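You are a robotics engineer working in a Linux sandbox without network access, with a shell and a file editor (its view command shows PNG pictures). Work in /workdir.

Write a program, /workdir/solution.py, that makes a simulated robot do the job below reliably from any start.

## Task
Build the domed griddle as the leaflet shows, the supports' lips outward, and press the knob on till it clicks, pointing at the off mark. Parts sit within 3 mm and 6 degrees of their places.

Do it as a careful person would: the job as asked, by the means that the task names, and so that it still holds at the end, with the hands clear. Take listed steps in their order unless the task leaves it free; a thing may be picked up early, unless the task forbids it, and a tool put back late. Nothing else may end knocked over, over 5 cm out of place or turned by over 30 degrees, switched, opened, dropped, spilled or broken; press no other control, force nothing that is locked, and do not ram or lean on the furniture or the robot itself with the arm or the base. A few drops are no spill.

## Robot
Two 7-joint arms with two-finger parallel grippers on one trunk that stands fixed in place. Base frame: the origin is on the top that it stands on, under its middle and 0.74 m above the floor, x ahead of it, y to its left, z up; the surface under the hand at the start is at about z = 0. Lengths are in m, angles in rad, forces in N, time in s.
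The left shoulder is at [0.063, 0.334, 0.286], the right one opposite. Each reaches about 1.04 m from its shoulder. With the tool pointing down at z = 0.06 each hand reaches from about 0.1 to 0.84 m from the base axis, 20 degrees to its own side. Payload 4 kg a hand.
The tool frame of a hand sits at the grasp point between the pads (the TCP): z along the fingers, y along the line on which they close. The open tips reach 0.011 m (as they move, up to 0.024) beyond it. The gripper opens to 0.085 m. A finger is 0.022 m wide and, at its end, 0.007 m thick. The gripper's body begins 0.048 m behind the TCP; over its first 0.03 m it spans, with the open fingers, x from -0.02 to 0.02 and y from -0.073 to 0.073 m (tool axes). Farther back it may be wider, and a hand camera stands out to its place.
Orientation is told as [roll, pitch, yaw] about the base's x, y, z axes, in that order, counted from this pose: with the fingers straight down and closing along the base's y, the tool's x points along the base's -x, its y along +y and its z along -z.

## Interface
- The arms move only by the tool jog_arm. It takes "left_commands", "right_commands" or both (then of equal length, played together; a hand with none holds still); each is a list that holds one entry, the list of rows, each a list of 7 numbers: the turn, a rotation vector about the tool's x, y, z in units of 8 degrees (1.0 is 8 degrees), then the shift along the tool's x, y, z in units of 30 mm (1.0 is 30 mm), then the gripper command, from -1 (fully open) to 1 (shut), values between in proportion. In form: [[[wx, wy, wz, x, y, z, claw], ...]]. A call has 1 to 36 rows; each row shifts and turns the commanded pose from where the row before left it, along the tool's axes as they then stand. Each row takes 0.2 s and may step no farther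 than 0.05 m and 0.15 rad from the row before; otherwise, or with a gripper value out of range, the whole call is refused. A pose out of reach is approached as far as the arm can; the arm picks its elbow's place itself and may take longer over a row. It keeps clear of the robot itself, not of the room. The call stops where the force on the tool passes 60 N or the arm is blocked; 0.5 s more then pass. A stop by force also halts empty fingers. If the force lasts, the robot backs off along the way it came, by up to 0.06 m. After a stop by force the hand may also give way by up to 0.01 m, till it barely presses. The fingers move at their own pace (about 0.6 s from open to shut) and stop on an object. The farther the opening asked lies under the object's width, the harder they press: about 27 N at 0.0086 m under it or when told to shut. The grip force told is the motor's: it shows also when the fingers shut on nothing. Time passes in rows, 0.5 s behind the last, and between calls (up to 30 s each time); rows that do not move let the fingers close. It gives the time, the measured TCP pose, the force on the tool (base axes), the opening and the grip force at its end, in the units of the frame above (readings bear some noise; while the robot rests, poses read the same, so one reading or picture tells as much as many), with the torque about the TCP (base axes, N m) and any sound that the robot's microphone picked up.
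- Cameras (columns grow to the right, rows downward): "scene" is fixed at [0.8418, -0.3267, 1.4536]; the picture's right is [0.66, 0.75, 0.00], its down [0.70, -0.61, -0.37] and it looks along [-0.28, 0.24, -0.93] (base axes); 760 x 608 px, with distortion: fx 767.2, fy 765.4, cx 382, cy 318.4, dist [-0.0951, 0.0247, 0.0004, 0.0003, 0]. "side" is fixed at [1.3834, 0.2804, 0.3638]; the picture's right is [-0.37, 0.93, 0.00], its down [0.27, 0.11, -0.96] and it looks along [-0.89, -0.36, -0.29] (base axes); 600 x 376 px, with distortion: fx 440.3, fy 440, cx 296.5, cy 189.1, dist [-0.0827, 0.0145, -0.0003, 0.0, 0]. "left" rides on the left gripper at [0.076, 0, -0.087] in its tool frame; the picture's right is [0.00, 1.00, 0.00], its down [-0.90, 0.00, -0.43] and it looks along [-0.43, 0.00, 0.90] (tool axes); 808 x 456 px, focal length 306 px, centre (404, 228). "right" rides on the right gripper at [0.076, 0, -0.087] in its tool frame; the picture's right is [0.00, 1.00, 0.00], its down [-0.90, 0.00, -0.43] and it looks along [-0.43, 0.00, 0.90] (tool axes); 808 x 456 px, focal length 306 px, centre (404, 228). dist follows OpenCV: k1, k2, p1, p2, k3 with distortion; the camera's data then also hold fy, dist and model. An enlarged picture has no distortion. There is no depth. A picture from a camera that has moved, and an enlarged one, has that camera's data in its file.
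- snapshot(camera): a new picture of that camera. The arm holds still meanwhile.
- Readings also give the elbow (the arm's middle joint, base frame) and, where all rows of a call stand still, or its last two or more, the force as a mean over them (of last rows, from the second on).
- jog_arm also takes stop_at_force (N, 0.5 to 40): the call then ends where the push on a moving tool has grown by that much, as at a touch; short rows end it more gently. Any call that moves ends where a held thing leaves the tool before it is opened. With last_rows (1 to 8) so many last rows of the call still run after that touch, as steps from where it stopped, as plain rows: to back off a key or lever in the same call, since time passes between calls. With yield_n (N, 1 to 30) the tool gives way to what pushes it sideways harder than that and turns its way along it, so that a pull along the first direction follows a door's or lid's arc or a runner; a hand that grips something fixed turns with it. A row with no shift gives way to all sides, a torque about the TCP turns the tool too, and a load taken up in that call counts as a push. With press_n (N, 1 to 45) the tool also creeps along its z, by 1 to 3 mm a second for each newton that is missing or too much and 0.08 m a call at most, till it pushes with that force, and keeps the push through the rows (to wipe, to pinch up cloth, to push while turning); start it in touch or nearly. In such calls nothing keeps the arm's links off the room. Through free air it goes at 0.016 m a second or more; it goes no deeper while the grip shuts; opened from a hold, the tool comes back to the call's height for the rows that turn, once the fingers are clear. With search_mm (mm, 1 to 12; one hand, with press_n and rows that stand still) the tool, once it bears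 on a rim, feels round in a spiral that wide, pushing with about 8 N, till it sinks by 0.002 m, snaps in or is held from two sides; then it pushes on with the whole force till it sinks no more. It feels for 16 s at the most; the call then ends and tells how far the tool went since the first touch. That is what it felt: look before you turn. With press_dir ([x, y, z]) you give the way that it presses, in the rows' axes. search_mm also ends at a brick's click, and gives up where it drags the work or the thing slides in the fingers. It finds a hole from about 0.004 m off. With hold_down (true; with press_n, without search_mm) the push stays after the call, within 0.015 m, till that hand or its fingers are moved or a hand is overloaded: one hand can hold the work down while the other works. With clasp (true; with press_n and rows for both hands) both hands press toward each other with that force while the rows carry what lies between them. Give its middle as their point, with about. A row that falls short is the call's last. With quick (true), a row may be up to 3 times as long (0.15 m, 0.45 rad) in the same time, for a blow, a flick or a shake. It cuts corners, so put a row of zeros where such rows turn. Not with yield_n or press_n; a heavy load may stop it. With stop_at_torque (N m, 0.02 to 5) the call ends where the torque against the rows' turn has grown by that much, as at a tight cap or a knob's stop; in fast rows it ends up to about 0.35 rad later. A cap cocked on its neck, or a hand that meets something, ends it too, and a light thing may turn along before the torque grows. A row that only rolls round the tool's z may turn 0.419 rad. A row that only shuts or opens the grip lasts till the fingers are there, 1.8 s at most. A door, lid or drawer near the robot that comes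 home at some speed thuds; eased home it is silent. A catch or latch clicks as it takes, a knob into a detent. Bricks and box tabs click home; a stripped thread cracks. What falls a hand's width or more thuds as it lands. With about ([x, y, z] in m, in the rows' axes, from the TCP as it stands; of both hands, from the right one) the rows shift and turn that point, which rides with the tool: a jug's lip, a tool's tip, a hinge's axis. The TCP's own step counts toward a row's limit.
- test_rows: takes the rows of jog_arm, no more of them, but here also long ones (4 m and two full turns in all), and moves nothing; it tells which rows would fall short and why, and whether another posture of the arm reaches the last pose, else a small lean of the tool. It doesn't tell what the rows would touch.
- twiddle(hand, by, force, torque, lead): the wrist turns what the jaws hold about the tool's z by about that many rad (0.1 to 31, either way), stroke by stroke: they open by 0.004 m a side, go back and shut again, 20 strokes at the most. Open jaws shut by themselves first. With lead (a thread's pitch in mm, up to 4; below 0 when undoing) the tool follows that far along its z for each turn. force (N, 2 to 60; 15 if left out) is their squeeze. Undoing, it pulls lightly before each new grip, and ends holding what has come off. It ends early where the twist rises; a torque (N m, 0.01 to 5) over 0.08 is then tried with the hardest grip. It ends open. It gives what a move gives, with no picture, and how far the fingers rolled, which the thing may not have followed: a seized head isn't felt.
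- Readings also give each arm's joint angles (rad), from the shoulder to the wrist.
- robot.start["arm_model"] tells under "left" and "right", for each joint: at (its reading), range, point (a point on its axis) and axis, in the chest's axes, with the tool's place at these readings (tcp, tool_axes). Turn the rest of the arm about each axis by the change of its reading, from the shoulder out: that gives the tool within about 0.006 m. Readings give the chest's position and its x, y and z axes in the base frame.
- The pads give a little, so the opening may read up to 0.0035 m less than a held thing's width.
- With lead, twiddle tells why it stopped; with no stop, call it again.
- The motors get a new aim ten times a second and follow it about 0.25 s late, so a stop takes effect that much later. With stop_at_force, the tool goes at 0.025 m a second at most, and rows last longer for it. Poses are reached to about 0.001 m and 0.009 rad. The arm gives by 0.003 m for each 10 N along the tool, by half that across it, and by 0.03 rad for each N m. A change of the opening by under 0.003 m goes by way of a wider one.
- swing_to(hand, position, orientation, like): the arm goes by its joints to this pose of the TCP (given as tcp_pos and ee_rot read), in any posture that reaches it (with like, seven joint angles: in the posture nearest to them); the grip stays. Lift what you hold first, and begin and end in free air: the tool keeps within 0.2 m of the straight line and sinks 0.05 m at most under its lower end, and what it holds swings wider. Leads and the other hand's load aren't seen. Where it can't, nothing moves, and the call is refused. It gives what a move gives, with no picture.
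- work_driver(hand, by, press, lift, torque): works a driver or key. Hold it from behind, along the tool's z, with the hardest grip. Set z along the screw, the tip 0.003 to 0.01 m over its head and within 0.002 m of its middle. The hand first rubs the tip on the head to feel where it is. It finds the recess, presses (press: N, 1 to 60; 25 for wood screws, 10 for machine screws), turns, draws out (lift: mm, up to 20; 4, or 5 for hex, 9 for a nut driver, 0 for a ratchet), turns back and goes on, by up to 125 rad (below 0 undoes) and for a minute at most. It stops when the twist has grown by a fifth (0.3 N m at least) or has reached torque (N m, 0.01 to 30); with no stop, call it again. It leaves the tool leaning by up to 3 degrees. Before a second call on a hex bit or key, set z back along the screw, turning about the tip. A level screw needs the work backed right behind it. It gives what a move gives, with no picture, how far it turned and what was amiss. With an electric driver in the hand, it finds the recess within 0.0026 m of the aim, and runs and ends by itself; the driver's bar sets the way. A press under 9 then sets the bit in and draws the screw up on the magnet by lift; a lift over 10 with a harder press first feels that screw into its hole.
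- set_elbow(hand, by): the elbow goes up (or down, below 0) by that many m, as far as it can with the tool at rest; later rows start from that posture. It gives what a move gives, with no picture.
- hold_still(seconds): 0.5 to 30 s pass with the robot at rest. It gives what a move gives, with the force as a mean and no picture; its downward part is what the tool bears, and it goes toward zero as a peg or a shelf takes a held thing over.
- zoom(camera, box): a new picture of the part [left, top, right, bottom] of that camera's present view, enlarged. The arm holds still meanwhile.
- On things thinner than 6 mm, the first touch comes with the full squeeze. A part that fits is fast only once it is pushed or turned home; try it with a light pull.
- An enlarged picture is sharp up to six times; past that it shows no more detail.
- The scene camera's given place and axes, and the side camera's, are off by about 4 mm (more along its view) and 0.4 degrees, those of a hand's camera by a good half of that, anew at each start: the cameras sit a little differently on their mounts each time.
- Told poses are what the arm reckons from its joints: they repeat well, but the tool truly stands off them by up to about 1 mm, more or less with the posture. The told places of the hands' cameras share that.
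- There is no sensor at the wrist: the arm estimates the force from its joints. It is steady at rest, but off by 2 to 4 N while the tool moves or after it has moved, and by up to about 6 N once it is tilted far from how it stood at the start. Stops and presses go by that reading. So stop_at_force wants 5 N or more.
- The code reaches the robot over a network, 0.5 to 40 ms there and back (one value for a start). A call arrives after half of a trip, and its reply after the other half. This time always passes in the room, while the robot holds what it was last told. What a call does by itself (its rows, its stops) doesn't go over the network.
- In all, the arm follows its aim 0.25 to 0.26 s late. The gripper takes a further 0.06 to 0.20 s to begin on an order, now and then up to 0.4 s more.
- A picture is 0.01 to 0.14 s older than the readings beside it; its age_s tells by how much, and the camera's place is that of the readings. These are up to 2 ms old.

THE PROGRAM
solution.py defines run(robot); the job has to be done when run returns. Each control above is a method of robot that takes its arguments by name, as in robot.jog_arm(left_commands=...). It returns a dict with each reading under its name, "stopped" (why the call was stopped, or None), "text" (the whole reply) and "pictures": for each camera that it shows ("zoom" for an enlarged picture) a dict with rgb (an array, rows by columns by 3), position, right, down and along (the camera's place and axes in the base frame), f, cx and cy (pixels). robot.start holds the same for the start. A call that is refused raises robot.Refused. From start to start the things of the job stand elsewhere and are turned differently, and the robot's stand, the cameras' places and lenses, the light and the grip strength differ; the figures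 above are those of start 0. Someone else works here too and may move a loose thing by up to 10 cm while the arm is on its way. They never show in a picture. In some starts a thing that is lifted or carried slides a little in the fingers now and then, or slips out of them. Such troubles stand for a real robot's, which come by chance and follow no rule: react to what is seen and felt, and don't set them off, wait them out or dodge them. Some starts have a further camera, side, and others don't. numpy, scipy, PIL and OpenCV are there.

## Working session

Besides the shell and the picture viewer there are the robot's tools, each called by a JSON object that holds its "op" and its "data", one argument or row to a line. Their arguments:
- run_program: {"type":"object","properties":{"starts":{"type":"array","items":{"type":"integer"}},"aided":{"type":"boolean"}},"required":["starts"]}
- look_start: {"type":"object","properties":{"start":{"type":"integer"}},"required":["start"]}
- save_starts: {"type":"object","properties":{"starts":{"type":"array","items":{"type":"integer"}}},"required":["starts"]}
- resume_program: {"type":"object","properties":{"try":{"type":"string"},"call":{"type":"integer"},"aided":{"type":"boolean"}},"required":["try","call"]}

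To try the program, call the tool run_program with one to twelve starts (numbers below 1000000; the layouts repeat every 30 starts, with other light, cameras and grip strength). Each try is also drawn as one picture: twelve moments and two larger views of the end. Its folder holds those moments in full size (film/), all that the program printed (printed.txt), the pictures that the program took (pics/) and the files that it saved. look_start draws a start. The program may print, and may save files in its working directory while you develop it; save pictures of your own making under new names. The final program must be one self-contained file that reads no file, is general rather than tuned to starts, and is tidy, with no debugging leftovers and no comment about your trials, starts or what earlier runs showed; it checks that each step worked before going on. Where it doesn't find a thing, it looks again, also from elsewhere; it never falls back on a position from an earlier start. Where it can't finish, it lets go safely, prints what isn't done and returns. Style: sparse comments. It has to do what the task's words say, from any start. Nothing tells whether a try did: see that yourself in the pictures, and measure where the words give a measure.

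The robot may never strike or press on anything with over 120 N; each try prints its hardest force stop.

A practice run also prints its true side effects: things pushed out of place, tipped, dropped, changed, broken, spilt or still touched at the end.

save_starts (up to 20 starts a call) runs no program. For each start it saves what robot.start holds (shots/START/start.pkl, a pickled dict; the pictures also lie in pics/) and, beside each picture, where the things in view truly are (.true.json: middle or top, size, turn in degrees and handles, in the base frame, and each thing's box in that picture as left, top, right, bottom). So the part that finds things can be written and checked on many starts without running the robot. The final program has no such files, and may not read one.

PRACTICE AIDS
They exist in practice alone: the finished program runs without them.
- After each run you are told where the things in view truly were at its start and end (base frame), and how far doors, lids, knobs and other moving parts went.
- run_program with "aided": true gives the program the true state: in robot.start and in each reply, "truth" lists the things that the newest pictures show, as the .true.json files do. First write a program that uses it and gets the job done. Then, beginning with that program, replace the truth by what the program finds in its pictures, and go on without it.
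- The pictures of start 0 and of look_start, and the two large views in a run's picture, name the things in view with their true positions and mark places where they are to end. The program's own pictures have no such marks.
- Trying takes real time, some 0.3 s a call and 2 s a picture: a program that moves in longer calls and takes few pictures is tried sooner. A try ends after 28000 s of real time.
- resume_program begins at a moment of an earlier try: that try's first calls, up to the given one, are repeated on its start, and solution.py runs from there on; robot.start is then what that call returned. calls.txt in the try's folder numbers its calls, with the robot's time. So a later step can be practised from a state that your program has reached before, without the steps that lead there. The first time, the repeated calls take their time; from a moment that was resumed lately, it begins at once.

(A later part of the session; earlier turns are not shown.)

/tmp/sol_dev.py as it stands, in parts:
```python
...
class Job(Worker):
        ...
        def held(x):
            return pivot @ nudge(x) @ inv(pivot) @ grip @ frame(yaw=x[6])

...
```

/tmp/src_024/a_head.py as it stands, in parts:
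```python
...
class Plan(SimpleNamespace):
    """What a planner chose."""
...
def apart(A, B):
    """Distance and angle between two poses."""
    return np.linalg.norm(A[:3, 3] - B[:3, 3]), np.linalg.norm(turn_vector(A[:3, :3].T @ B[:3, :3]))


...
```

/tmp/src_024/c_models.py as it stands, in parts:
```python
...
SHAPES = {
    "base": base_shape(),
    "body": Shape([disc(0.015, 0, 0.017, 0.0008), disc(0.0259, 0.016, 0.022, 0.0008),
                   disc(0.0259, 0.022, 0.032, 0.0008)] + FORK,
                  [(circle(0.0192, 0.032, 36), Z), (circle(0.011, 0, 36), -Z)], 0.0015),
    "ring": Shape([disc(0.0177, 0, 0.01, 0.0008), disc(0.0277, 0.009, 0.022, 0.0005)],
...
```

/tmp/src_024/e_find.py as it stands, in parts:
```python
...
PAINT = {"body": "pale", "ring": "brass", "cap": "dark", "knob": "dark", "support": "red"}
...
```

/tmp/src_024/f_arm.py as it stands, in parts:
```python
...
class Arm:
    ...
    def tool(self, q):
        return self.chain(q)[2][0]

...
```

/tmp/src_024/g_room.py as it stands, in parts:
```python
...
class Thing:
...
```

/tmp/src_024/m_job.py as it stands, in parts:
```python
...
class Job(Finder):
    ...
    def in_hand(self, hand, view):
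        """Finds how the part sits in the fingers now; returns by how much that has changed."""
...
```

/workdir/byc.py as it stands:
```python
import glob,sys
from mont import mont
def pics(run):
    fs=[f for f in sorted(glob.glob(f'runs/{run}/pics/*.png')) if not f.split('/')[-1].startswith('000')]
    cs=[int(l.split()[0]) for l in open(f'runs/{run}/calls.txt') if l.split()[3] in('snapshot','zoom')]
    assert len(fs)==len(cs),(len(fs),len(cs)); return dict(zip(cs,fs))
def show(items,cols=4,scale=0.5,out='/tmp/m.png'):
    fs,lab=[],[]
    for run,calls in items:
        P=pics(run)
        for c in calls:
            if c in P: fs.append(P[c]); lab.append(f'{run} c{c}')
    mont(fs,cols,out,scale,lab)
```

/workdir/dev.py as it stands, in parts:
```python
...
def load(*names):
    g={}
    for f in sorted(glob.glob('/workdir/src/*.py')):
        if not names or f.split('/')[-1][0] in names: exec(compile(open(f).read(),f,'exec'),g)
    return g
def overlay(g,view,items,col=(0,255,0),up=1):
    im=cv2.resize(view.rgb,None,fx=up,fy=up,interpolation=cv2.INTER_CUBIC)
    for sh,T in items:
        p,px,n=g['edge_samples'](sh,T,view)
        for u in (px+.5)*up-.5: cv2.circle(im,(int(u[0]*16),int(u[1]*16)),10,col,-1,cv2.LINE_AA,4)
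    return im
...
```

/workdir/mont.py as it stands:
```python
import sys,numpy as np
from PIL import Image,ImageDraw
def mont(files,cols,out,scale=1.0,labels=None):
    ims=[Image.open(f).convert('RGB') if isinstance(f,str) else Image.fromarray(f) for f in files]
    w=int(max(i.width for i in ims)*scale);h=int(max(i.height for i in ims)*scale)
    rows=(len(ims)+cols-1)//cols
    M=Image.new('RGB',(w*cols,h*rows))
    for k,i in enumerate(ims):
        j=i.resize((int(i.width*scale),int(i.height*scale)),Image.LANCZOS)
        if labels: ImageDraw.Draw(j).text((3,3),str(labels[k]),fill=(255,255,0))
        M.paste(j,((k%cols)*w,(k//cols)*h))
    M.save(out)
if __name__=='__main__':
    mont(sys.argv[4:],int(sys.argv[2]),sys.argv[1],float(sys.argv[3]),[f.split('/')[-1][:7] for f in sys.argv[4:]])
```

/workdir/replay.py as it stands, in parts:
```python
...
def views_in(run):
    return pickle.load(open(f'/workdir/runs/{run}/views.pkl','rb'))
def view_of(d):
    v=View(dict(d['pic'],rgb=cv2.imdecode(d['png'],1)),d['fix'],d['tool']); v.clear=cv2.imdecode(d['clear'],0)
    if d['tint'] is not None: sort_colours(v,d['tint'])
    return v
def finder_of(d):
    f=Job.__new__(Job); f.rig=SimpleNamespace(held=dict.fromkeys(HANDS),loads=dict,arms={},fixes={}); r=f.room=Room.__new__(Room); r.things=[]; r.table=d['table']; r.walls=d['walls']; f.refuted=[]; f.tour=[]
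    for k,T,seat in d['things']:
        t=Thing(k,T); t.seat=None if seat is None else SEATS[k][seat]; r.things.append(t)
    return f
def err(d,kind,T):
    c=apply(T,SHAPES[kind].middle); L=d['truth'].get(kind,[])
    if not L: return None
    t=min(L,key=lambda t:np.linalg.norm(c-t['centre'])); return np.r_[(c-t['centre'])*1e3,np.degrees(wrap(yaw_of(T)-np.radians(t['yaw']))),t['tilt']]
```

View /tmp/m.png

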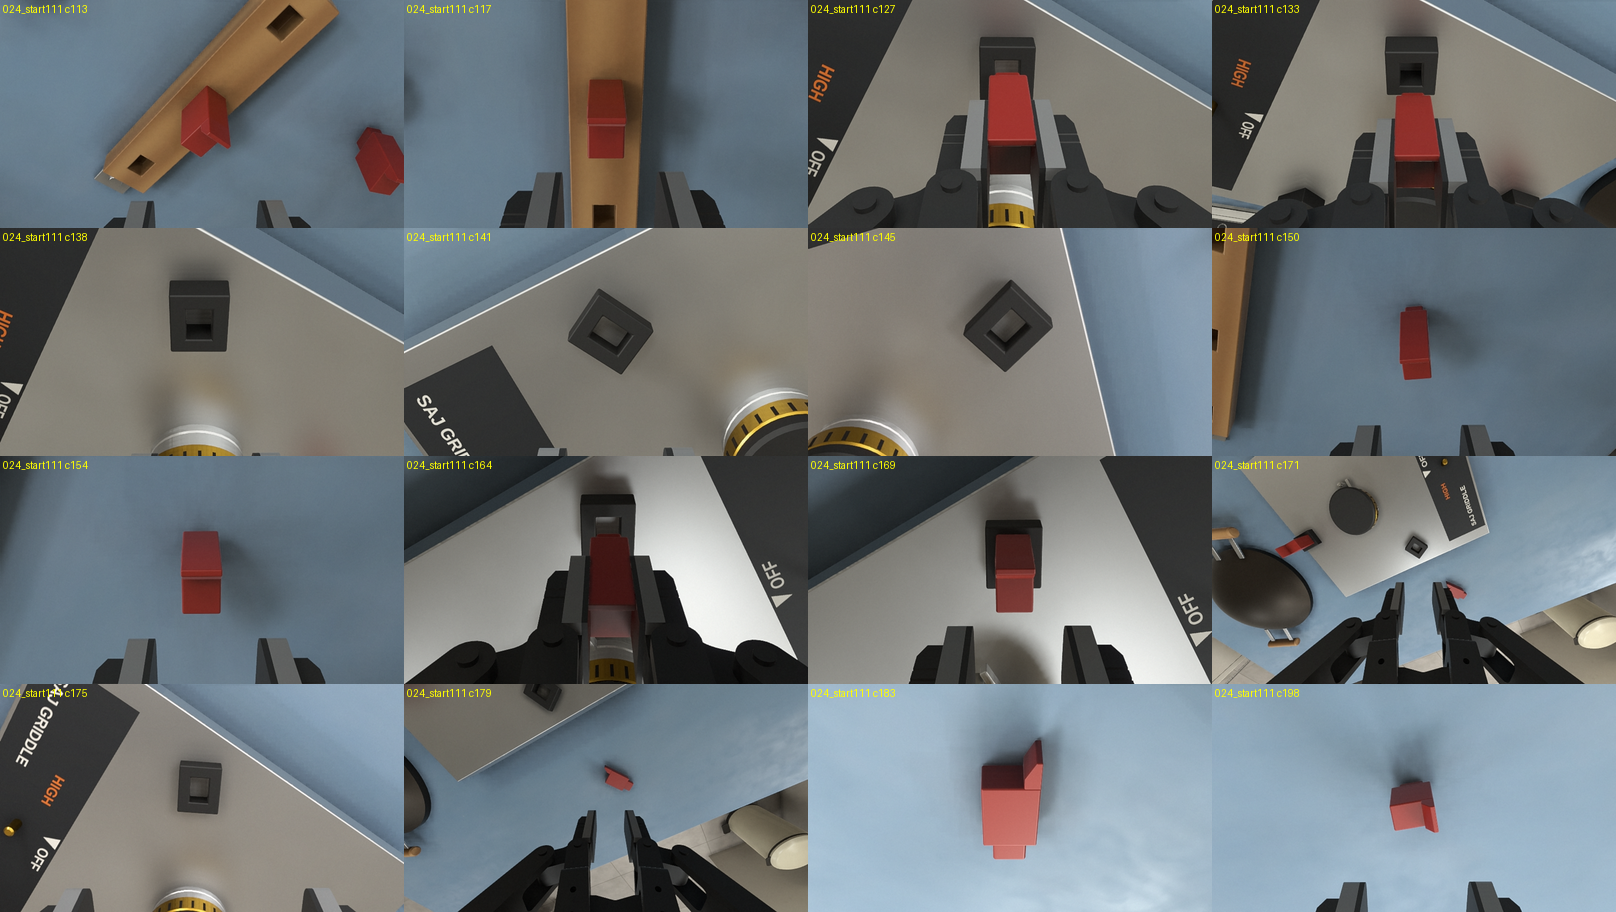

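View /tmp/m2.png

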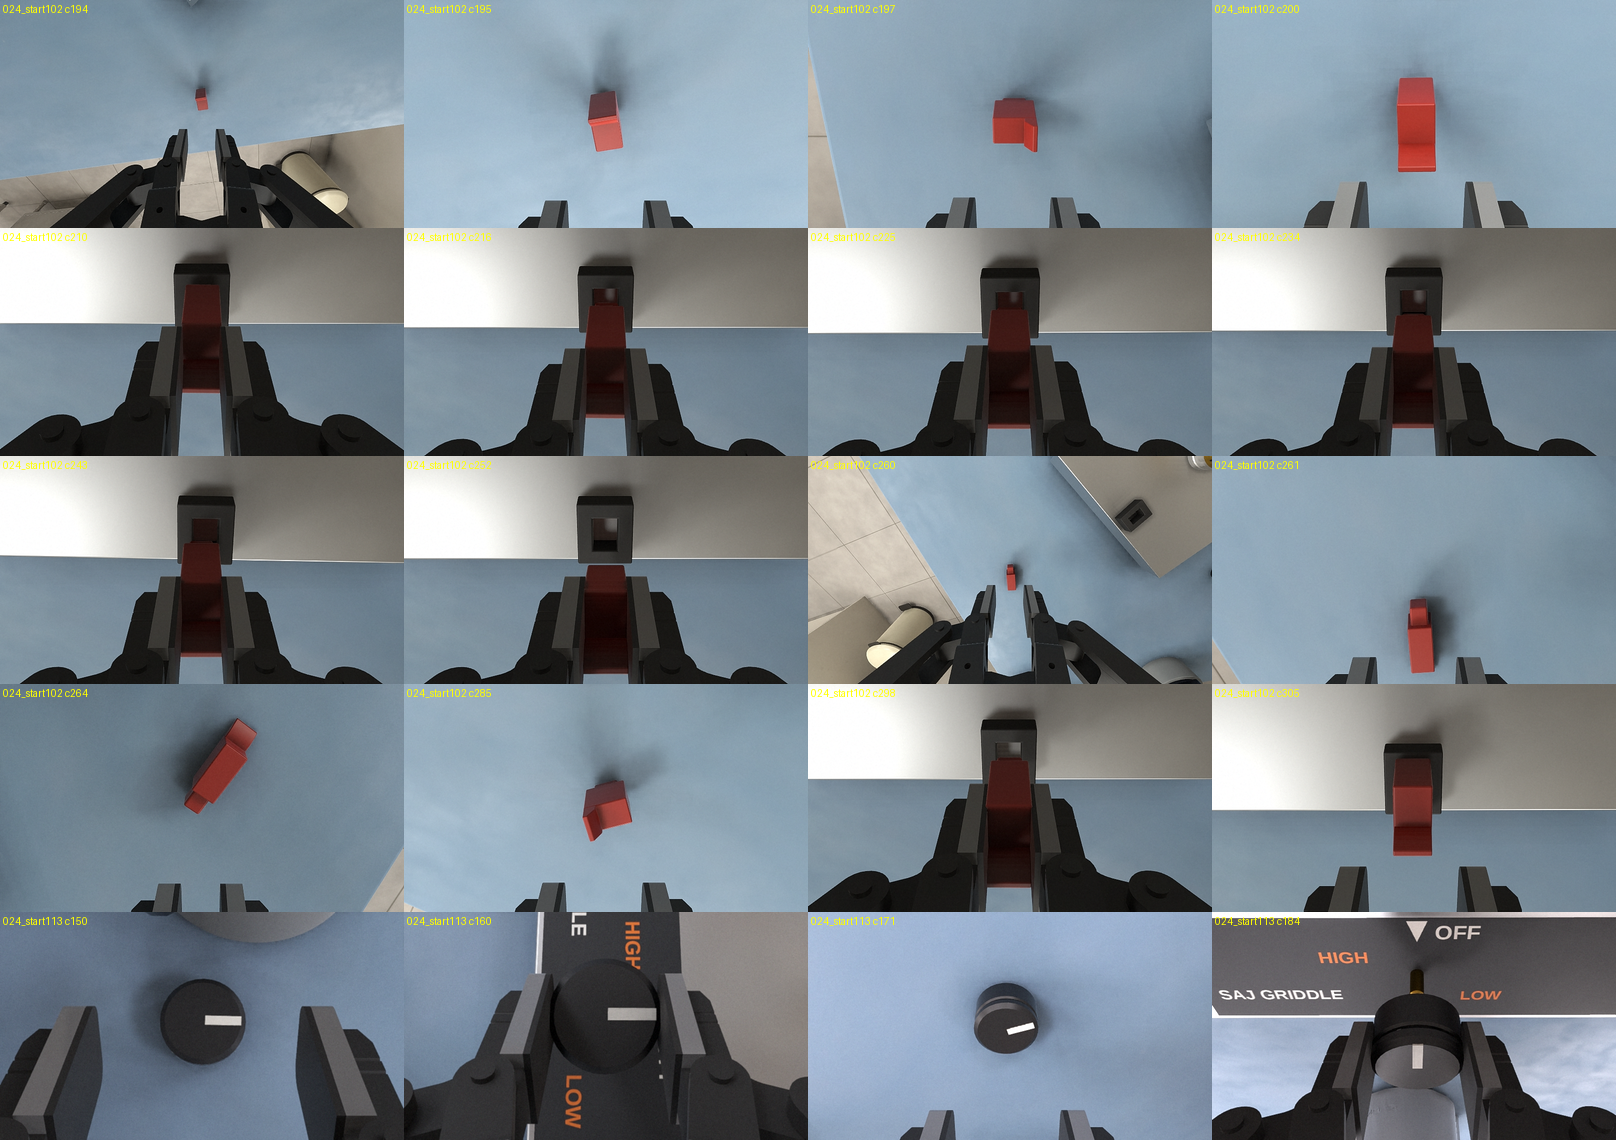

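```bash
cd /workdir && cat runs/024_start111/pics/$(ls runs/024_start111/pics | grep zoom.json | head -1); echo; cat runs/024_start111/pics/003_left.json; echo; cat replay.py; cat reg.py | head -60; python3 -c "
from byc import *
for r in ('024_start111','024_start102'):
    P=pics(r); print([(c,P[c].split('/')[-1]) for c in list(P)[:8]])"
```

```text
{"position": [0.2592, 0.0717, 0.2237], "right": [-0.0025, 1.0, -0.0005], "down": [0.9042, 0.0025, 0.427], "along": [0.427, 0.0006, -0.9042], "f": 823.5, "cx": 409.4, "cy": 312.8, "age_s": 0.053}
{"position": [0.4482, -0.0351, 0.2941], "right": [0.0014, 1.0, 0.0003], "down": [0.903, -0.0013, 0.4295], "along": [0.4295, -0.0003, -0.903], "f": 305.7, "cx": 404.0, "cy": 228.0, "age_s": 0.039}
from dev import *
G=load(); globals().update(G)
np.set_printoptions(precision=2,suppress=True,linewidth=170)
def views_in(run):
    return pickle.load(open(f'/workdir/runs/{run}/views.pkl','rb'))
def view_of(d):
    v=View(dict(d['pic'],rgb=cv2.imdecode(d['png'],1)),d['fix'],d['tool']); v.clear=cv2.imdecode(d['clear'],0)
    if d['tint'] is not None: sort_colours(v,d['tint'])
    return v
def finder_of(d):
    f=Job.__new__(Job); f.rig=SimpleNamespace(held=dict.fromkeys(HANDS),loads=dict,arms={},fixes={}); r=f.room=Room.__new__(Room); r.things=[]; r.table=d['table']; r.walls=d['walls']; f.refuted=[]; f.tour=[]
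    for k,T,seat in d['things']:
        t=Thing(k,T); t.seat=None if seat is None else SEATS[k][seat]; r.things.append(t)
    return f
def err(d,kind,T):
    c=apply(T,SHAPES[kind].middle); L=d['truth'].get(kind,[])
    if not L: return None
    t=min(L,key=lambda t:np.linalg.norm(c-t['centre'])); return np.r_[(c-t['centre'])*1e3,np.degrees(wrap(yaw_of(T)-np.radians(t['yaw']))),t['tilt']]
"""regression on stored zoom views: reg.py mode kinds runs..."""
from replay import *
from multiprocessing import Pool
import os
def fo(d):
    f=finder_of(d)
    for t in f.room.things: t.rough=False
    return f
def work(run):
    out=[]
    for d in views_in(run):
        if d['wide'] or d['camera']=='scene' or d['tint'] is None: continue
        if sys.argv[1]=='ex' and not d['held']:
            f=fo(d); v=view_of(d)
            c=[(np.linalg.norm(v.project(t.middle)-v.size/2),i) for i,t in enumerate(f.room.things) if t.kind in PAINT]
            if not c or min(c)[0]>100: continue
            th=f.room.things[min(c)[1]]
            if th.kind not in sys.argv[2].split(',') or th.seat is not None: continue
            e0=err(d,th.kind,th.pose)
            if e0 is None or np.linalg.norm(e0[:2])>25: continue
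            th.pose=frame([*th.middle[:2],PLATE*(th.middle[2]>0.04)])
            s=f.examine(th,[v],0.028); out.append((run,d['call'],th.kind,bool(s),s.colour,s.edges,np.degrees(np.arccos(s.pose[2,2]*.99999)),err(d,th.kind,s.pose)))
        if sys.argv[1]=='held' and d['camera'] in d['held']:
            k,grip=d['held'][d['camera']]
            if k not in sys.argv[2].split(','): continue
            f=fo(d); v=view_of(d); f.rig.held[d['camera']]=l=Plan(thing=Thing(k,None),grip=grip)
            e0=err(d,k,v.tool@grip)
            try: f.in_hand(d['camera'],v); ok=True
            except Trouble: ok=False
            out.append((run,d['call'],k,ok,e0,err(d,k,v.tool@l.grip)))
    return out
if __name__=='__main__':
    cv2.setNumThreads(1)
    runs=[r.split('/')[-2] for p in sys.argv[4:] for r in sorted(glob.glob(f'/workdir/runs/{p}_*/views.pkl'))]
    with Pool(2) as P: R=sum(P.map(work,runs,1),[])
    pickle.dump(R,open(f'/tmp/{sys.argv[3]}.pkl','wb')); print(len(R))
[(2, '003_left.png'), (4, '006_left.png'), (6, '009_left.png'), (10, '014_right.png'), (12, '017_right.png'), (15, '021_right.png'), (17, '023_right.png'), (18, '024_zoom.png')]
[(2, '003_left.png'), (6, '009_left.png'), (8, '012_left.png'), (13, '018_right.png'), (15, '021_right.png'), (17, '024_right.png'), (19, '026_right.png'), (20, '027_zoom.png')]
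```

```bash
cd /workdir && grep -h "in_hand" runs/02[1235]_*/log.txt | sed -e 's/  */ /g' | awk '{for(i=1;i<=NF;i++) if($i=="change"){d=$(i+1)+0; a=$(i+2)+0}; if(d>2.5||a>4) print}' | cut -c1-150; grep -h "in_hand" runs/02[1235]_*/log.txt | wc -l; grep -l "in_hand" runs/*/log.txt | wc -l
```

```text
[148 247.0] in_hand support change 2.6mm 1.0deg ERR[0.8 0.1 2.1] dyaw0.1 tilt0 0.3s
[172 283.2] in_hand knob change 7.7mm 15.7deg ERR[0.7 1. 6. ] dyaw-4.0 tilt0 0.4s
[ 38 78.2] in_hand body change 7.5mm 18.4deg ERR[ 1. -0.4 0.7] dyaw-0.7 tilt18 0.7s
[ 81 144.0] in_hand ring change 6.3mm 1.0deg ERR[ 1. -0.2 0.8] dyaw161.5 tilt0 0.4s
[186 291.4] in_hand support change 3.3mm 0.1deg ERR[ 1.4 0.6 -0.4] dyaw0.4 tilt0 0.3s
[176 337.1] in_hand support change 3.2mm 0.8deg ERR[ 0.7 0.7 -0.3] dyaw-0.3 tilt0 0.4s
[ 60 118.7] in_hand ring change 9.9mm 14.8deg ERR[-1.8 -1. -1.5] dyaw-97.3 tilt12 0.6s
[138 270.9] in_hand support change 14.3mm 17.2deg ERR[ 6.3 0.2 -1.7] dyaw-0.4 tilt0 0.4s
[130 220.7] in_hand support change 10.5mm 2.1deg ERR[ 6.1 1.8 14.8] dyaw-0.4 tilt0 0.3s
[136 225.1] in_hand support change 6.9mm 0.5deg ERR[6.1 1.8 5.6] dyaw0.5 tilt3 0.3s
[ 96 178.4] in_hand support change 4.4mm 1.6deg ERR[-0.1 0.5 -1. ] dyaw0.1 tilt0 0.3s
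[123 217.4] in_hand support change 2.4mm 4.2deg ERR[-0.1 0.2 0.9] dyaw-0.3 tilt0 0.2s
[ 62 122.4] in_hand ring change 1.6mm 7.1deg ERR[2.1 0.3 0.2] dyaw-10.2 tilt8 0.5s
[125 229.6] in_hand cap change 3.0mm 0.4deg ERR[0.7 0.8 2.1] dyaw111.0 tilt1 0.4s
233
79
```

```bash
cd /workdir && cat dev.py; grep -H "in_hand" runs/*/log.txt | sed -e 's/  */ /g' | awk '{for(i=1;i<=NF;i++) if($i=="change"){d=$(i+1)+0; a=$(i+2)+0}; if(d>2.5||a>4) print}' | sed 's/runs.//; s/.log.txt//' | cut -c1-150; ls runs/*/views.pkl | wc -l
```

```text
import json,glob,pickle,sys,numpy as np,cv2
from PIL import Image
from mont import mont
STARTS=sorted([int(x.split('/')[-1]) for x in glob.glob('/workdir/shots/*')])
def start(s): return pickle.load(open(f'/workdir/shots/{s}/start.pkl','rb'))
def truth(s):
    T={}
    for f in glob.glob(f'/workdir/shots/{s}/pics/*.true.json'):
        for t in json.load(open(f))['things']: T[(t['name'],tuple(t['centre']))]=t
    return [t for k,t in sorted(T.items())]
def one(T,n): return [t for t in T if n==t['name'].split()[-1]][0]
def loadpic(f):
    d=json.load(open(f[:-4]+'.json')); d['rgb']=np.array(Image.open(f).convert('RGB')); return d
def lastrun(k=1): return sorted(glob.glob('/workdir/runs/*'))[-k]
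def load(*names):
    g={}
    for f in sorted(glob.glob('/workdir/src/*.py')):
        if not names or f.split('/')[-1][0] in names: exec(compile(open(f).read(),f,'exec'),g)
    return g
def overlay(g,view,items,col=(0,255,0),up=1):
    im=cv2.resize(view.rgb,None,fx=up,fy=up,interpolation=cv2.INTER_CUBIC)
    for sh,T in items:
        p,px,n=g['edge_samples'](sh,T,view)
        for u in (px+.5)*up-.5: cv2.circle(im,(int(u[0]*16),int(u[1]*16)),10,col,-1,cv2.LINE_AA,4)
    return im
def rect(view,T,xs,ys,res):
    u,v=np.meshgrid(np.arange(xs[0],xs[1],res),np.arange(ys[1],ys[0],-res))
    P=np.stack([u,v,0*u],-1)@T[:3,:3].T+T[:3,3]; uv=view.project(P).astype('f4')
    return cv2.remap(view.rgb,uv,None,cv2.INTER_LINEAR)
def grid(im,xs,ys,res,step):
    im=im.copy()
    for x in np.arange(np.ceil(xs[0]/step),xs[1]/step):
        u=int(round((x*step-xs[0])/res)); im[::3,min(u,im.shape[1]-1)]=(0,255,0); cv2.putText(im,str(int(round(x*step*1000))),(u+1,10),0,0.35,(255,255,0))
    for y in np.arange(np.ceil(ys[0]/step),ys[1]/step):
        v=int(round((ys[1]-y*step)/res)); im[min(v,im.shape[0]-1),::3]=(0,255,0); cv2.putText(im,str(int(round(y*step*1000))),(1,v-1),0,0.35,(255,255,0))
    return im
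017_start5:[ 60 127.5] in_hand ring change 2.4mm 7.1deg ERR[ 2.5 0.4 -0.1] dyaw-100.5 tilt8 0.5s
018_start24:[645 1165.7] in_hand support change 8.1mm 3.5deg ERR[ 1.8 -0.1 -5.4] dyaw0.6 tilt0 0.3s
018_start28:[136 278.3] in_hand support change 2.7mm 0.9deg ERR[-0.1 -0. 0.3] dyaw0.0 tilt1 0.3s
019_start18:[262 572.2] in_hand support change 5.5mm 0.8deg ERR[-0.6 -0.2 -0.1] dyaw0.6 tilt1 0.4s
020_start1:[ 93 202.7] in_hand cap change 2.6mm 1.2deg ERR[ 0.7 -0.3 1.6] dyaw101.4 tilt1 0.4s
020_start10:[405 818.5] in_hand support change 11.1mm 16.5deg ERR[ 4. -2.7 -10.5] dyaw-0.1 tilt165 0.3s
020_start10:[584 1157.5] in_hand knob change 1.4mm 5.7deg ERR[-0.2 0.3 0.7] dyaw2.7 tilt0 0.5s
020_start15:[ 36 77.8] in_hand body change 2.2mm 4.6deg ERR[-1.1 1.9 -1.9] dyaw-4.1 tilt9 1.2s
020_start15:[ 45 94.8] ! in_hand the body doesn't show in the fingers
020_start15:[350 658.6] in_hand support change 3.1mm 0.2deg ERR[0.3 1.8 3.3] dyaw-0.0 tilt0 0.3s
020_start29:[295 589.8] in_hand support change 3.0mm 2.1deg ERR[-0. -0.6 0.7] dyaw0.9 tilt2 0.4s
021_start20:[148 247.0] in_hand support change 2.6mm 1.0deg ERR[0.8 0.1 2.1] dyaw0.1 tilt0 0.3s
021_start20:[172 283.2] in_hand knob change 7.7mm 15.7deg ERR[0.7 1. 6. ] dyaw-4.0 tilt0 0.4s
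021_start22:[ 38 78.2] in_hand body change 7.5mm 18.4deg ERR[ 1. -0.4 0.7] dyaw-0.7 tilt18 0.7s
021_start22:[ 81 144.0] in_hand ring change 6.3mm 1.0deg ERR[ 1. -0.2 0.8] dyaw161.5 tilt0 0.4s
021_start22:[186 291.4] in_hand support change 3.3mm 0.1deg ERR[ 1.4 0.6 -0.4] dyaw0.4 tilt0 0.3s
022_start4:[176 337.1] in_hand support change 3.2mm 0.8deg ERR[ 0.7 0.7 -0.3] dyaw-0.3 tilt0 0.4s
022_start5:[ 60 118.7] in_hand ring change 9.9mm 14.8deg ERR[-1.8 -1. -1.5] dyaw-97.3 tilt12 0.6s
022_start6:[138 270.9] in_hand support change 14.3mm 17.2deg ERR[ 6.3 0.2 -1.7] dyaw-0.4 tilt0 0.4s
023_start61:[130 220.7] in_hand support change 10.5mm 2.1deg ERR[ 6.1 1.8 14.8] dyaw-0.4 tilt0 0.3s
023_start61:[136 225.1] in_hand support change 6.9mm 0.5deg ERR[6.1 1.8 5.6] dyaw0.5 tilt3 0.3s
023_start66:[ 96 178.4] in_hand support change 4.4mm 1.6deg ERR[-0.1 0.5 -1. ] dyaw0.1 tilt0 0.3s
023_start67:[123 217.4] in_hand support change 2.4mm 4.2deg ERR[-0.1 0.2 0.9] dyaw-0.3 tilt0 0.2s
023_start69:[ 62 122.4] in_hand ring change 1.6mm 7.1deg ERR[2.1 0.3 0.2] dyaw-10.2 tilt8 0.5s
025_start106:[125 229.6] in_hand cap change 3.0mm 0.4deg ERR[0.7 0.8 2.1] dyaw111.0 tilt1 0.4s
85
```

```bash
cd /workdir && export OMP_NUM_THREADS=1 OPENBLAS_NUM_THREADS=1 && cat > held.py <<'E'
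from replay import *
import os
def dataset():
    if os.path.exists('/tmp/held.pkl'): return pickle.load(open('/tmp/held.pkl','rb'))
    D=[]
    for f in sorted(glob.glob('/workdir/runs/*/views.pkl')):
        run=f.split('/')[-2]
        if run<'016': continue
        V=views_in(run)
        for i,d in enumerate(V):
            if not d['wide'] and d['camera'] in d['held'] and d['tint'] is not None and d['held'][d['camera']][0] in PAINT:
                d['run']=run; d['kind'],d['grip']=d['held'][d['camera']]; d['snap']=V[i-1]; D.append(d)
    pickle.dump(D,open('/tmp/held.pkl','wb')); return D
def fit(d,grip=None):
    f=finder_of(d); v=view_of(d); f.rig.held[d['camera']]=l=Plan(thing=Thing(d['kind'],None),grip=d['grip'] if grip is None else grip)
    try: f.in_hand(d['camera'],v)
    except Trouble: return v,None
    return v,l.grip
if __name__=='__main__':
    D=dataset(); print(len(D),np.unique([d['kind'] for d in D],return_counts=True))
    ims=[];lab=[]
    for d in D:
        if (d['run'],d['call']) in [('022_start6',138),('023_start61',130),('021_start20',172),('018_start24',645),('023_start61',136),('021_start20',148)]:
            v,g=fit(d); sh=SHAPES[d['kind']]; v.blockers=[]
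            print(d['run'],d['call'],err(d,d['kind'],v.tool@d['grip']),err(d,d['kind'],v.tool@g),apart(g,d['grip']))
            ims+=[overlay(G,v,[(sh,v.tool@d['grip'])])[:,200:600],overlay(G,v,[(sh,v.tool@g)],(255,255,0))[:,200:600]]; lab+=[f"{d['run']} {d['call']} before",'after']
    mont(ims,4,'/tmp/m.png',1,lab)
E
python3 held.py
```

```text
509 (array(['body', 'cap', 'knob', 'ring', 'support'], dtype='<U7'), array([ 75,  67,  65,  75, 227]))
018_start24 645 [ 0.2  -0.77  2.77  0.59  0.  ] [ 0.05 -0.82  2.56  0.58  0.  ] (np.float64(0.0006705878692535804), np.float64(0.018503614653142597))
021_start20 148 [ 1.3   0.13 -0.26  0.11  0.  ] [0.76 0.09 2.11 0.12 0.  ] (np.float64(0.002566349191578228), np.float64(0.016642148520845924))
021_start20 172 [ 0.45  0.57 -0.35 -2.05  0.  ] [ 0.55  0.69  0.14 -1.07  0.  ] (np.float64(0.003276854136782041), np.float64(0.2892669256397104))
022_start6 138 [-0.26  0.16 -0.02 -0.4   0.  ] [ 6.34  0.23 -1.7  -0.42  0.  ] (np.float64(0.01426739958160978), np.float64(0.30069138709174925))
023_start61 130 [ -3.12  -1.12 -17.74  -0.52   0.  ] [ 6.13  1.85 14.83 -0.38  0.  ] (np.float64(0.01054822641429292), np.float64(0.03711160901290689))
023_start61 136 [ 6.06  1.99 12.44  0.62  3.  ] [6.11 1.81 5.56 0.47 3.  ] (np.float64(0.006888643002267784), np.float64(0.008337535122617442))
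```

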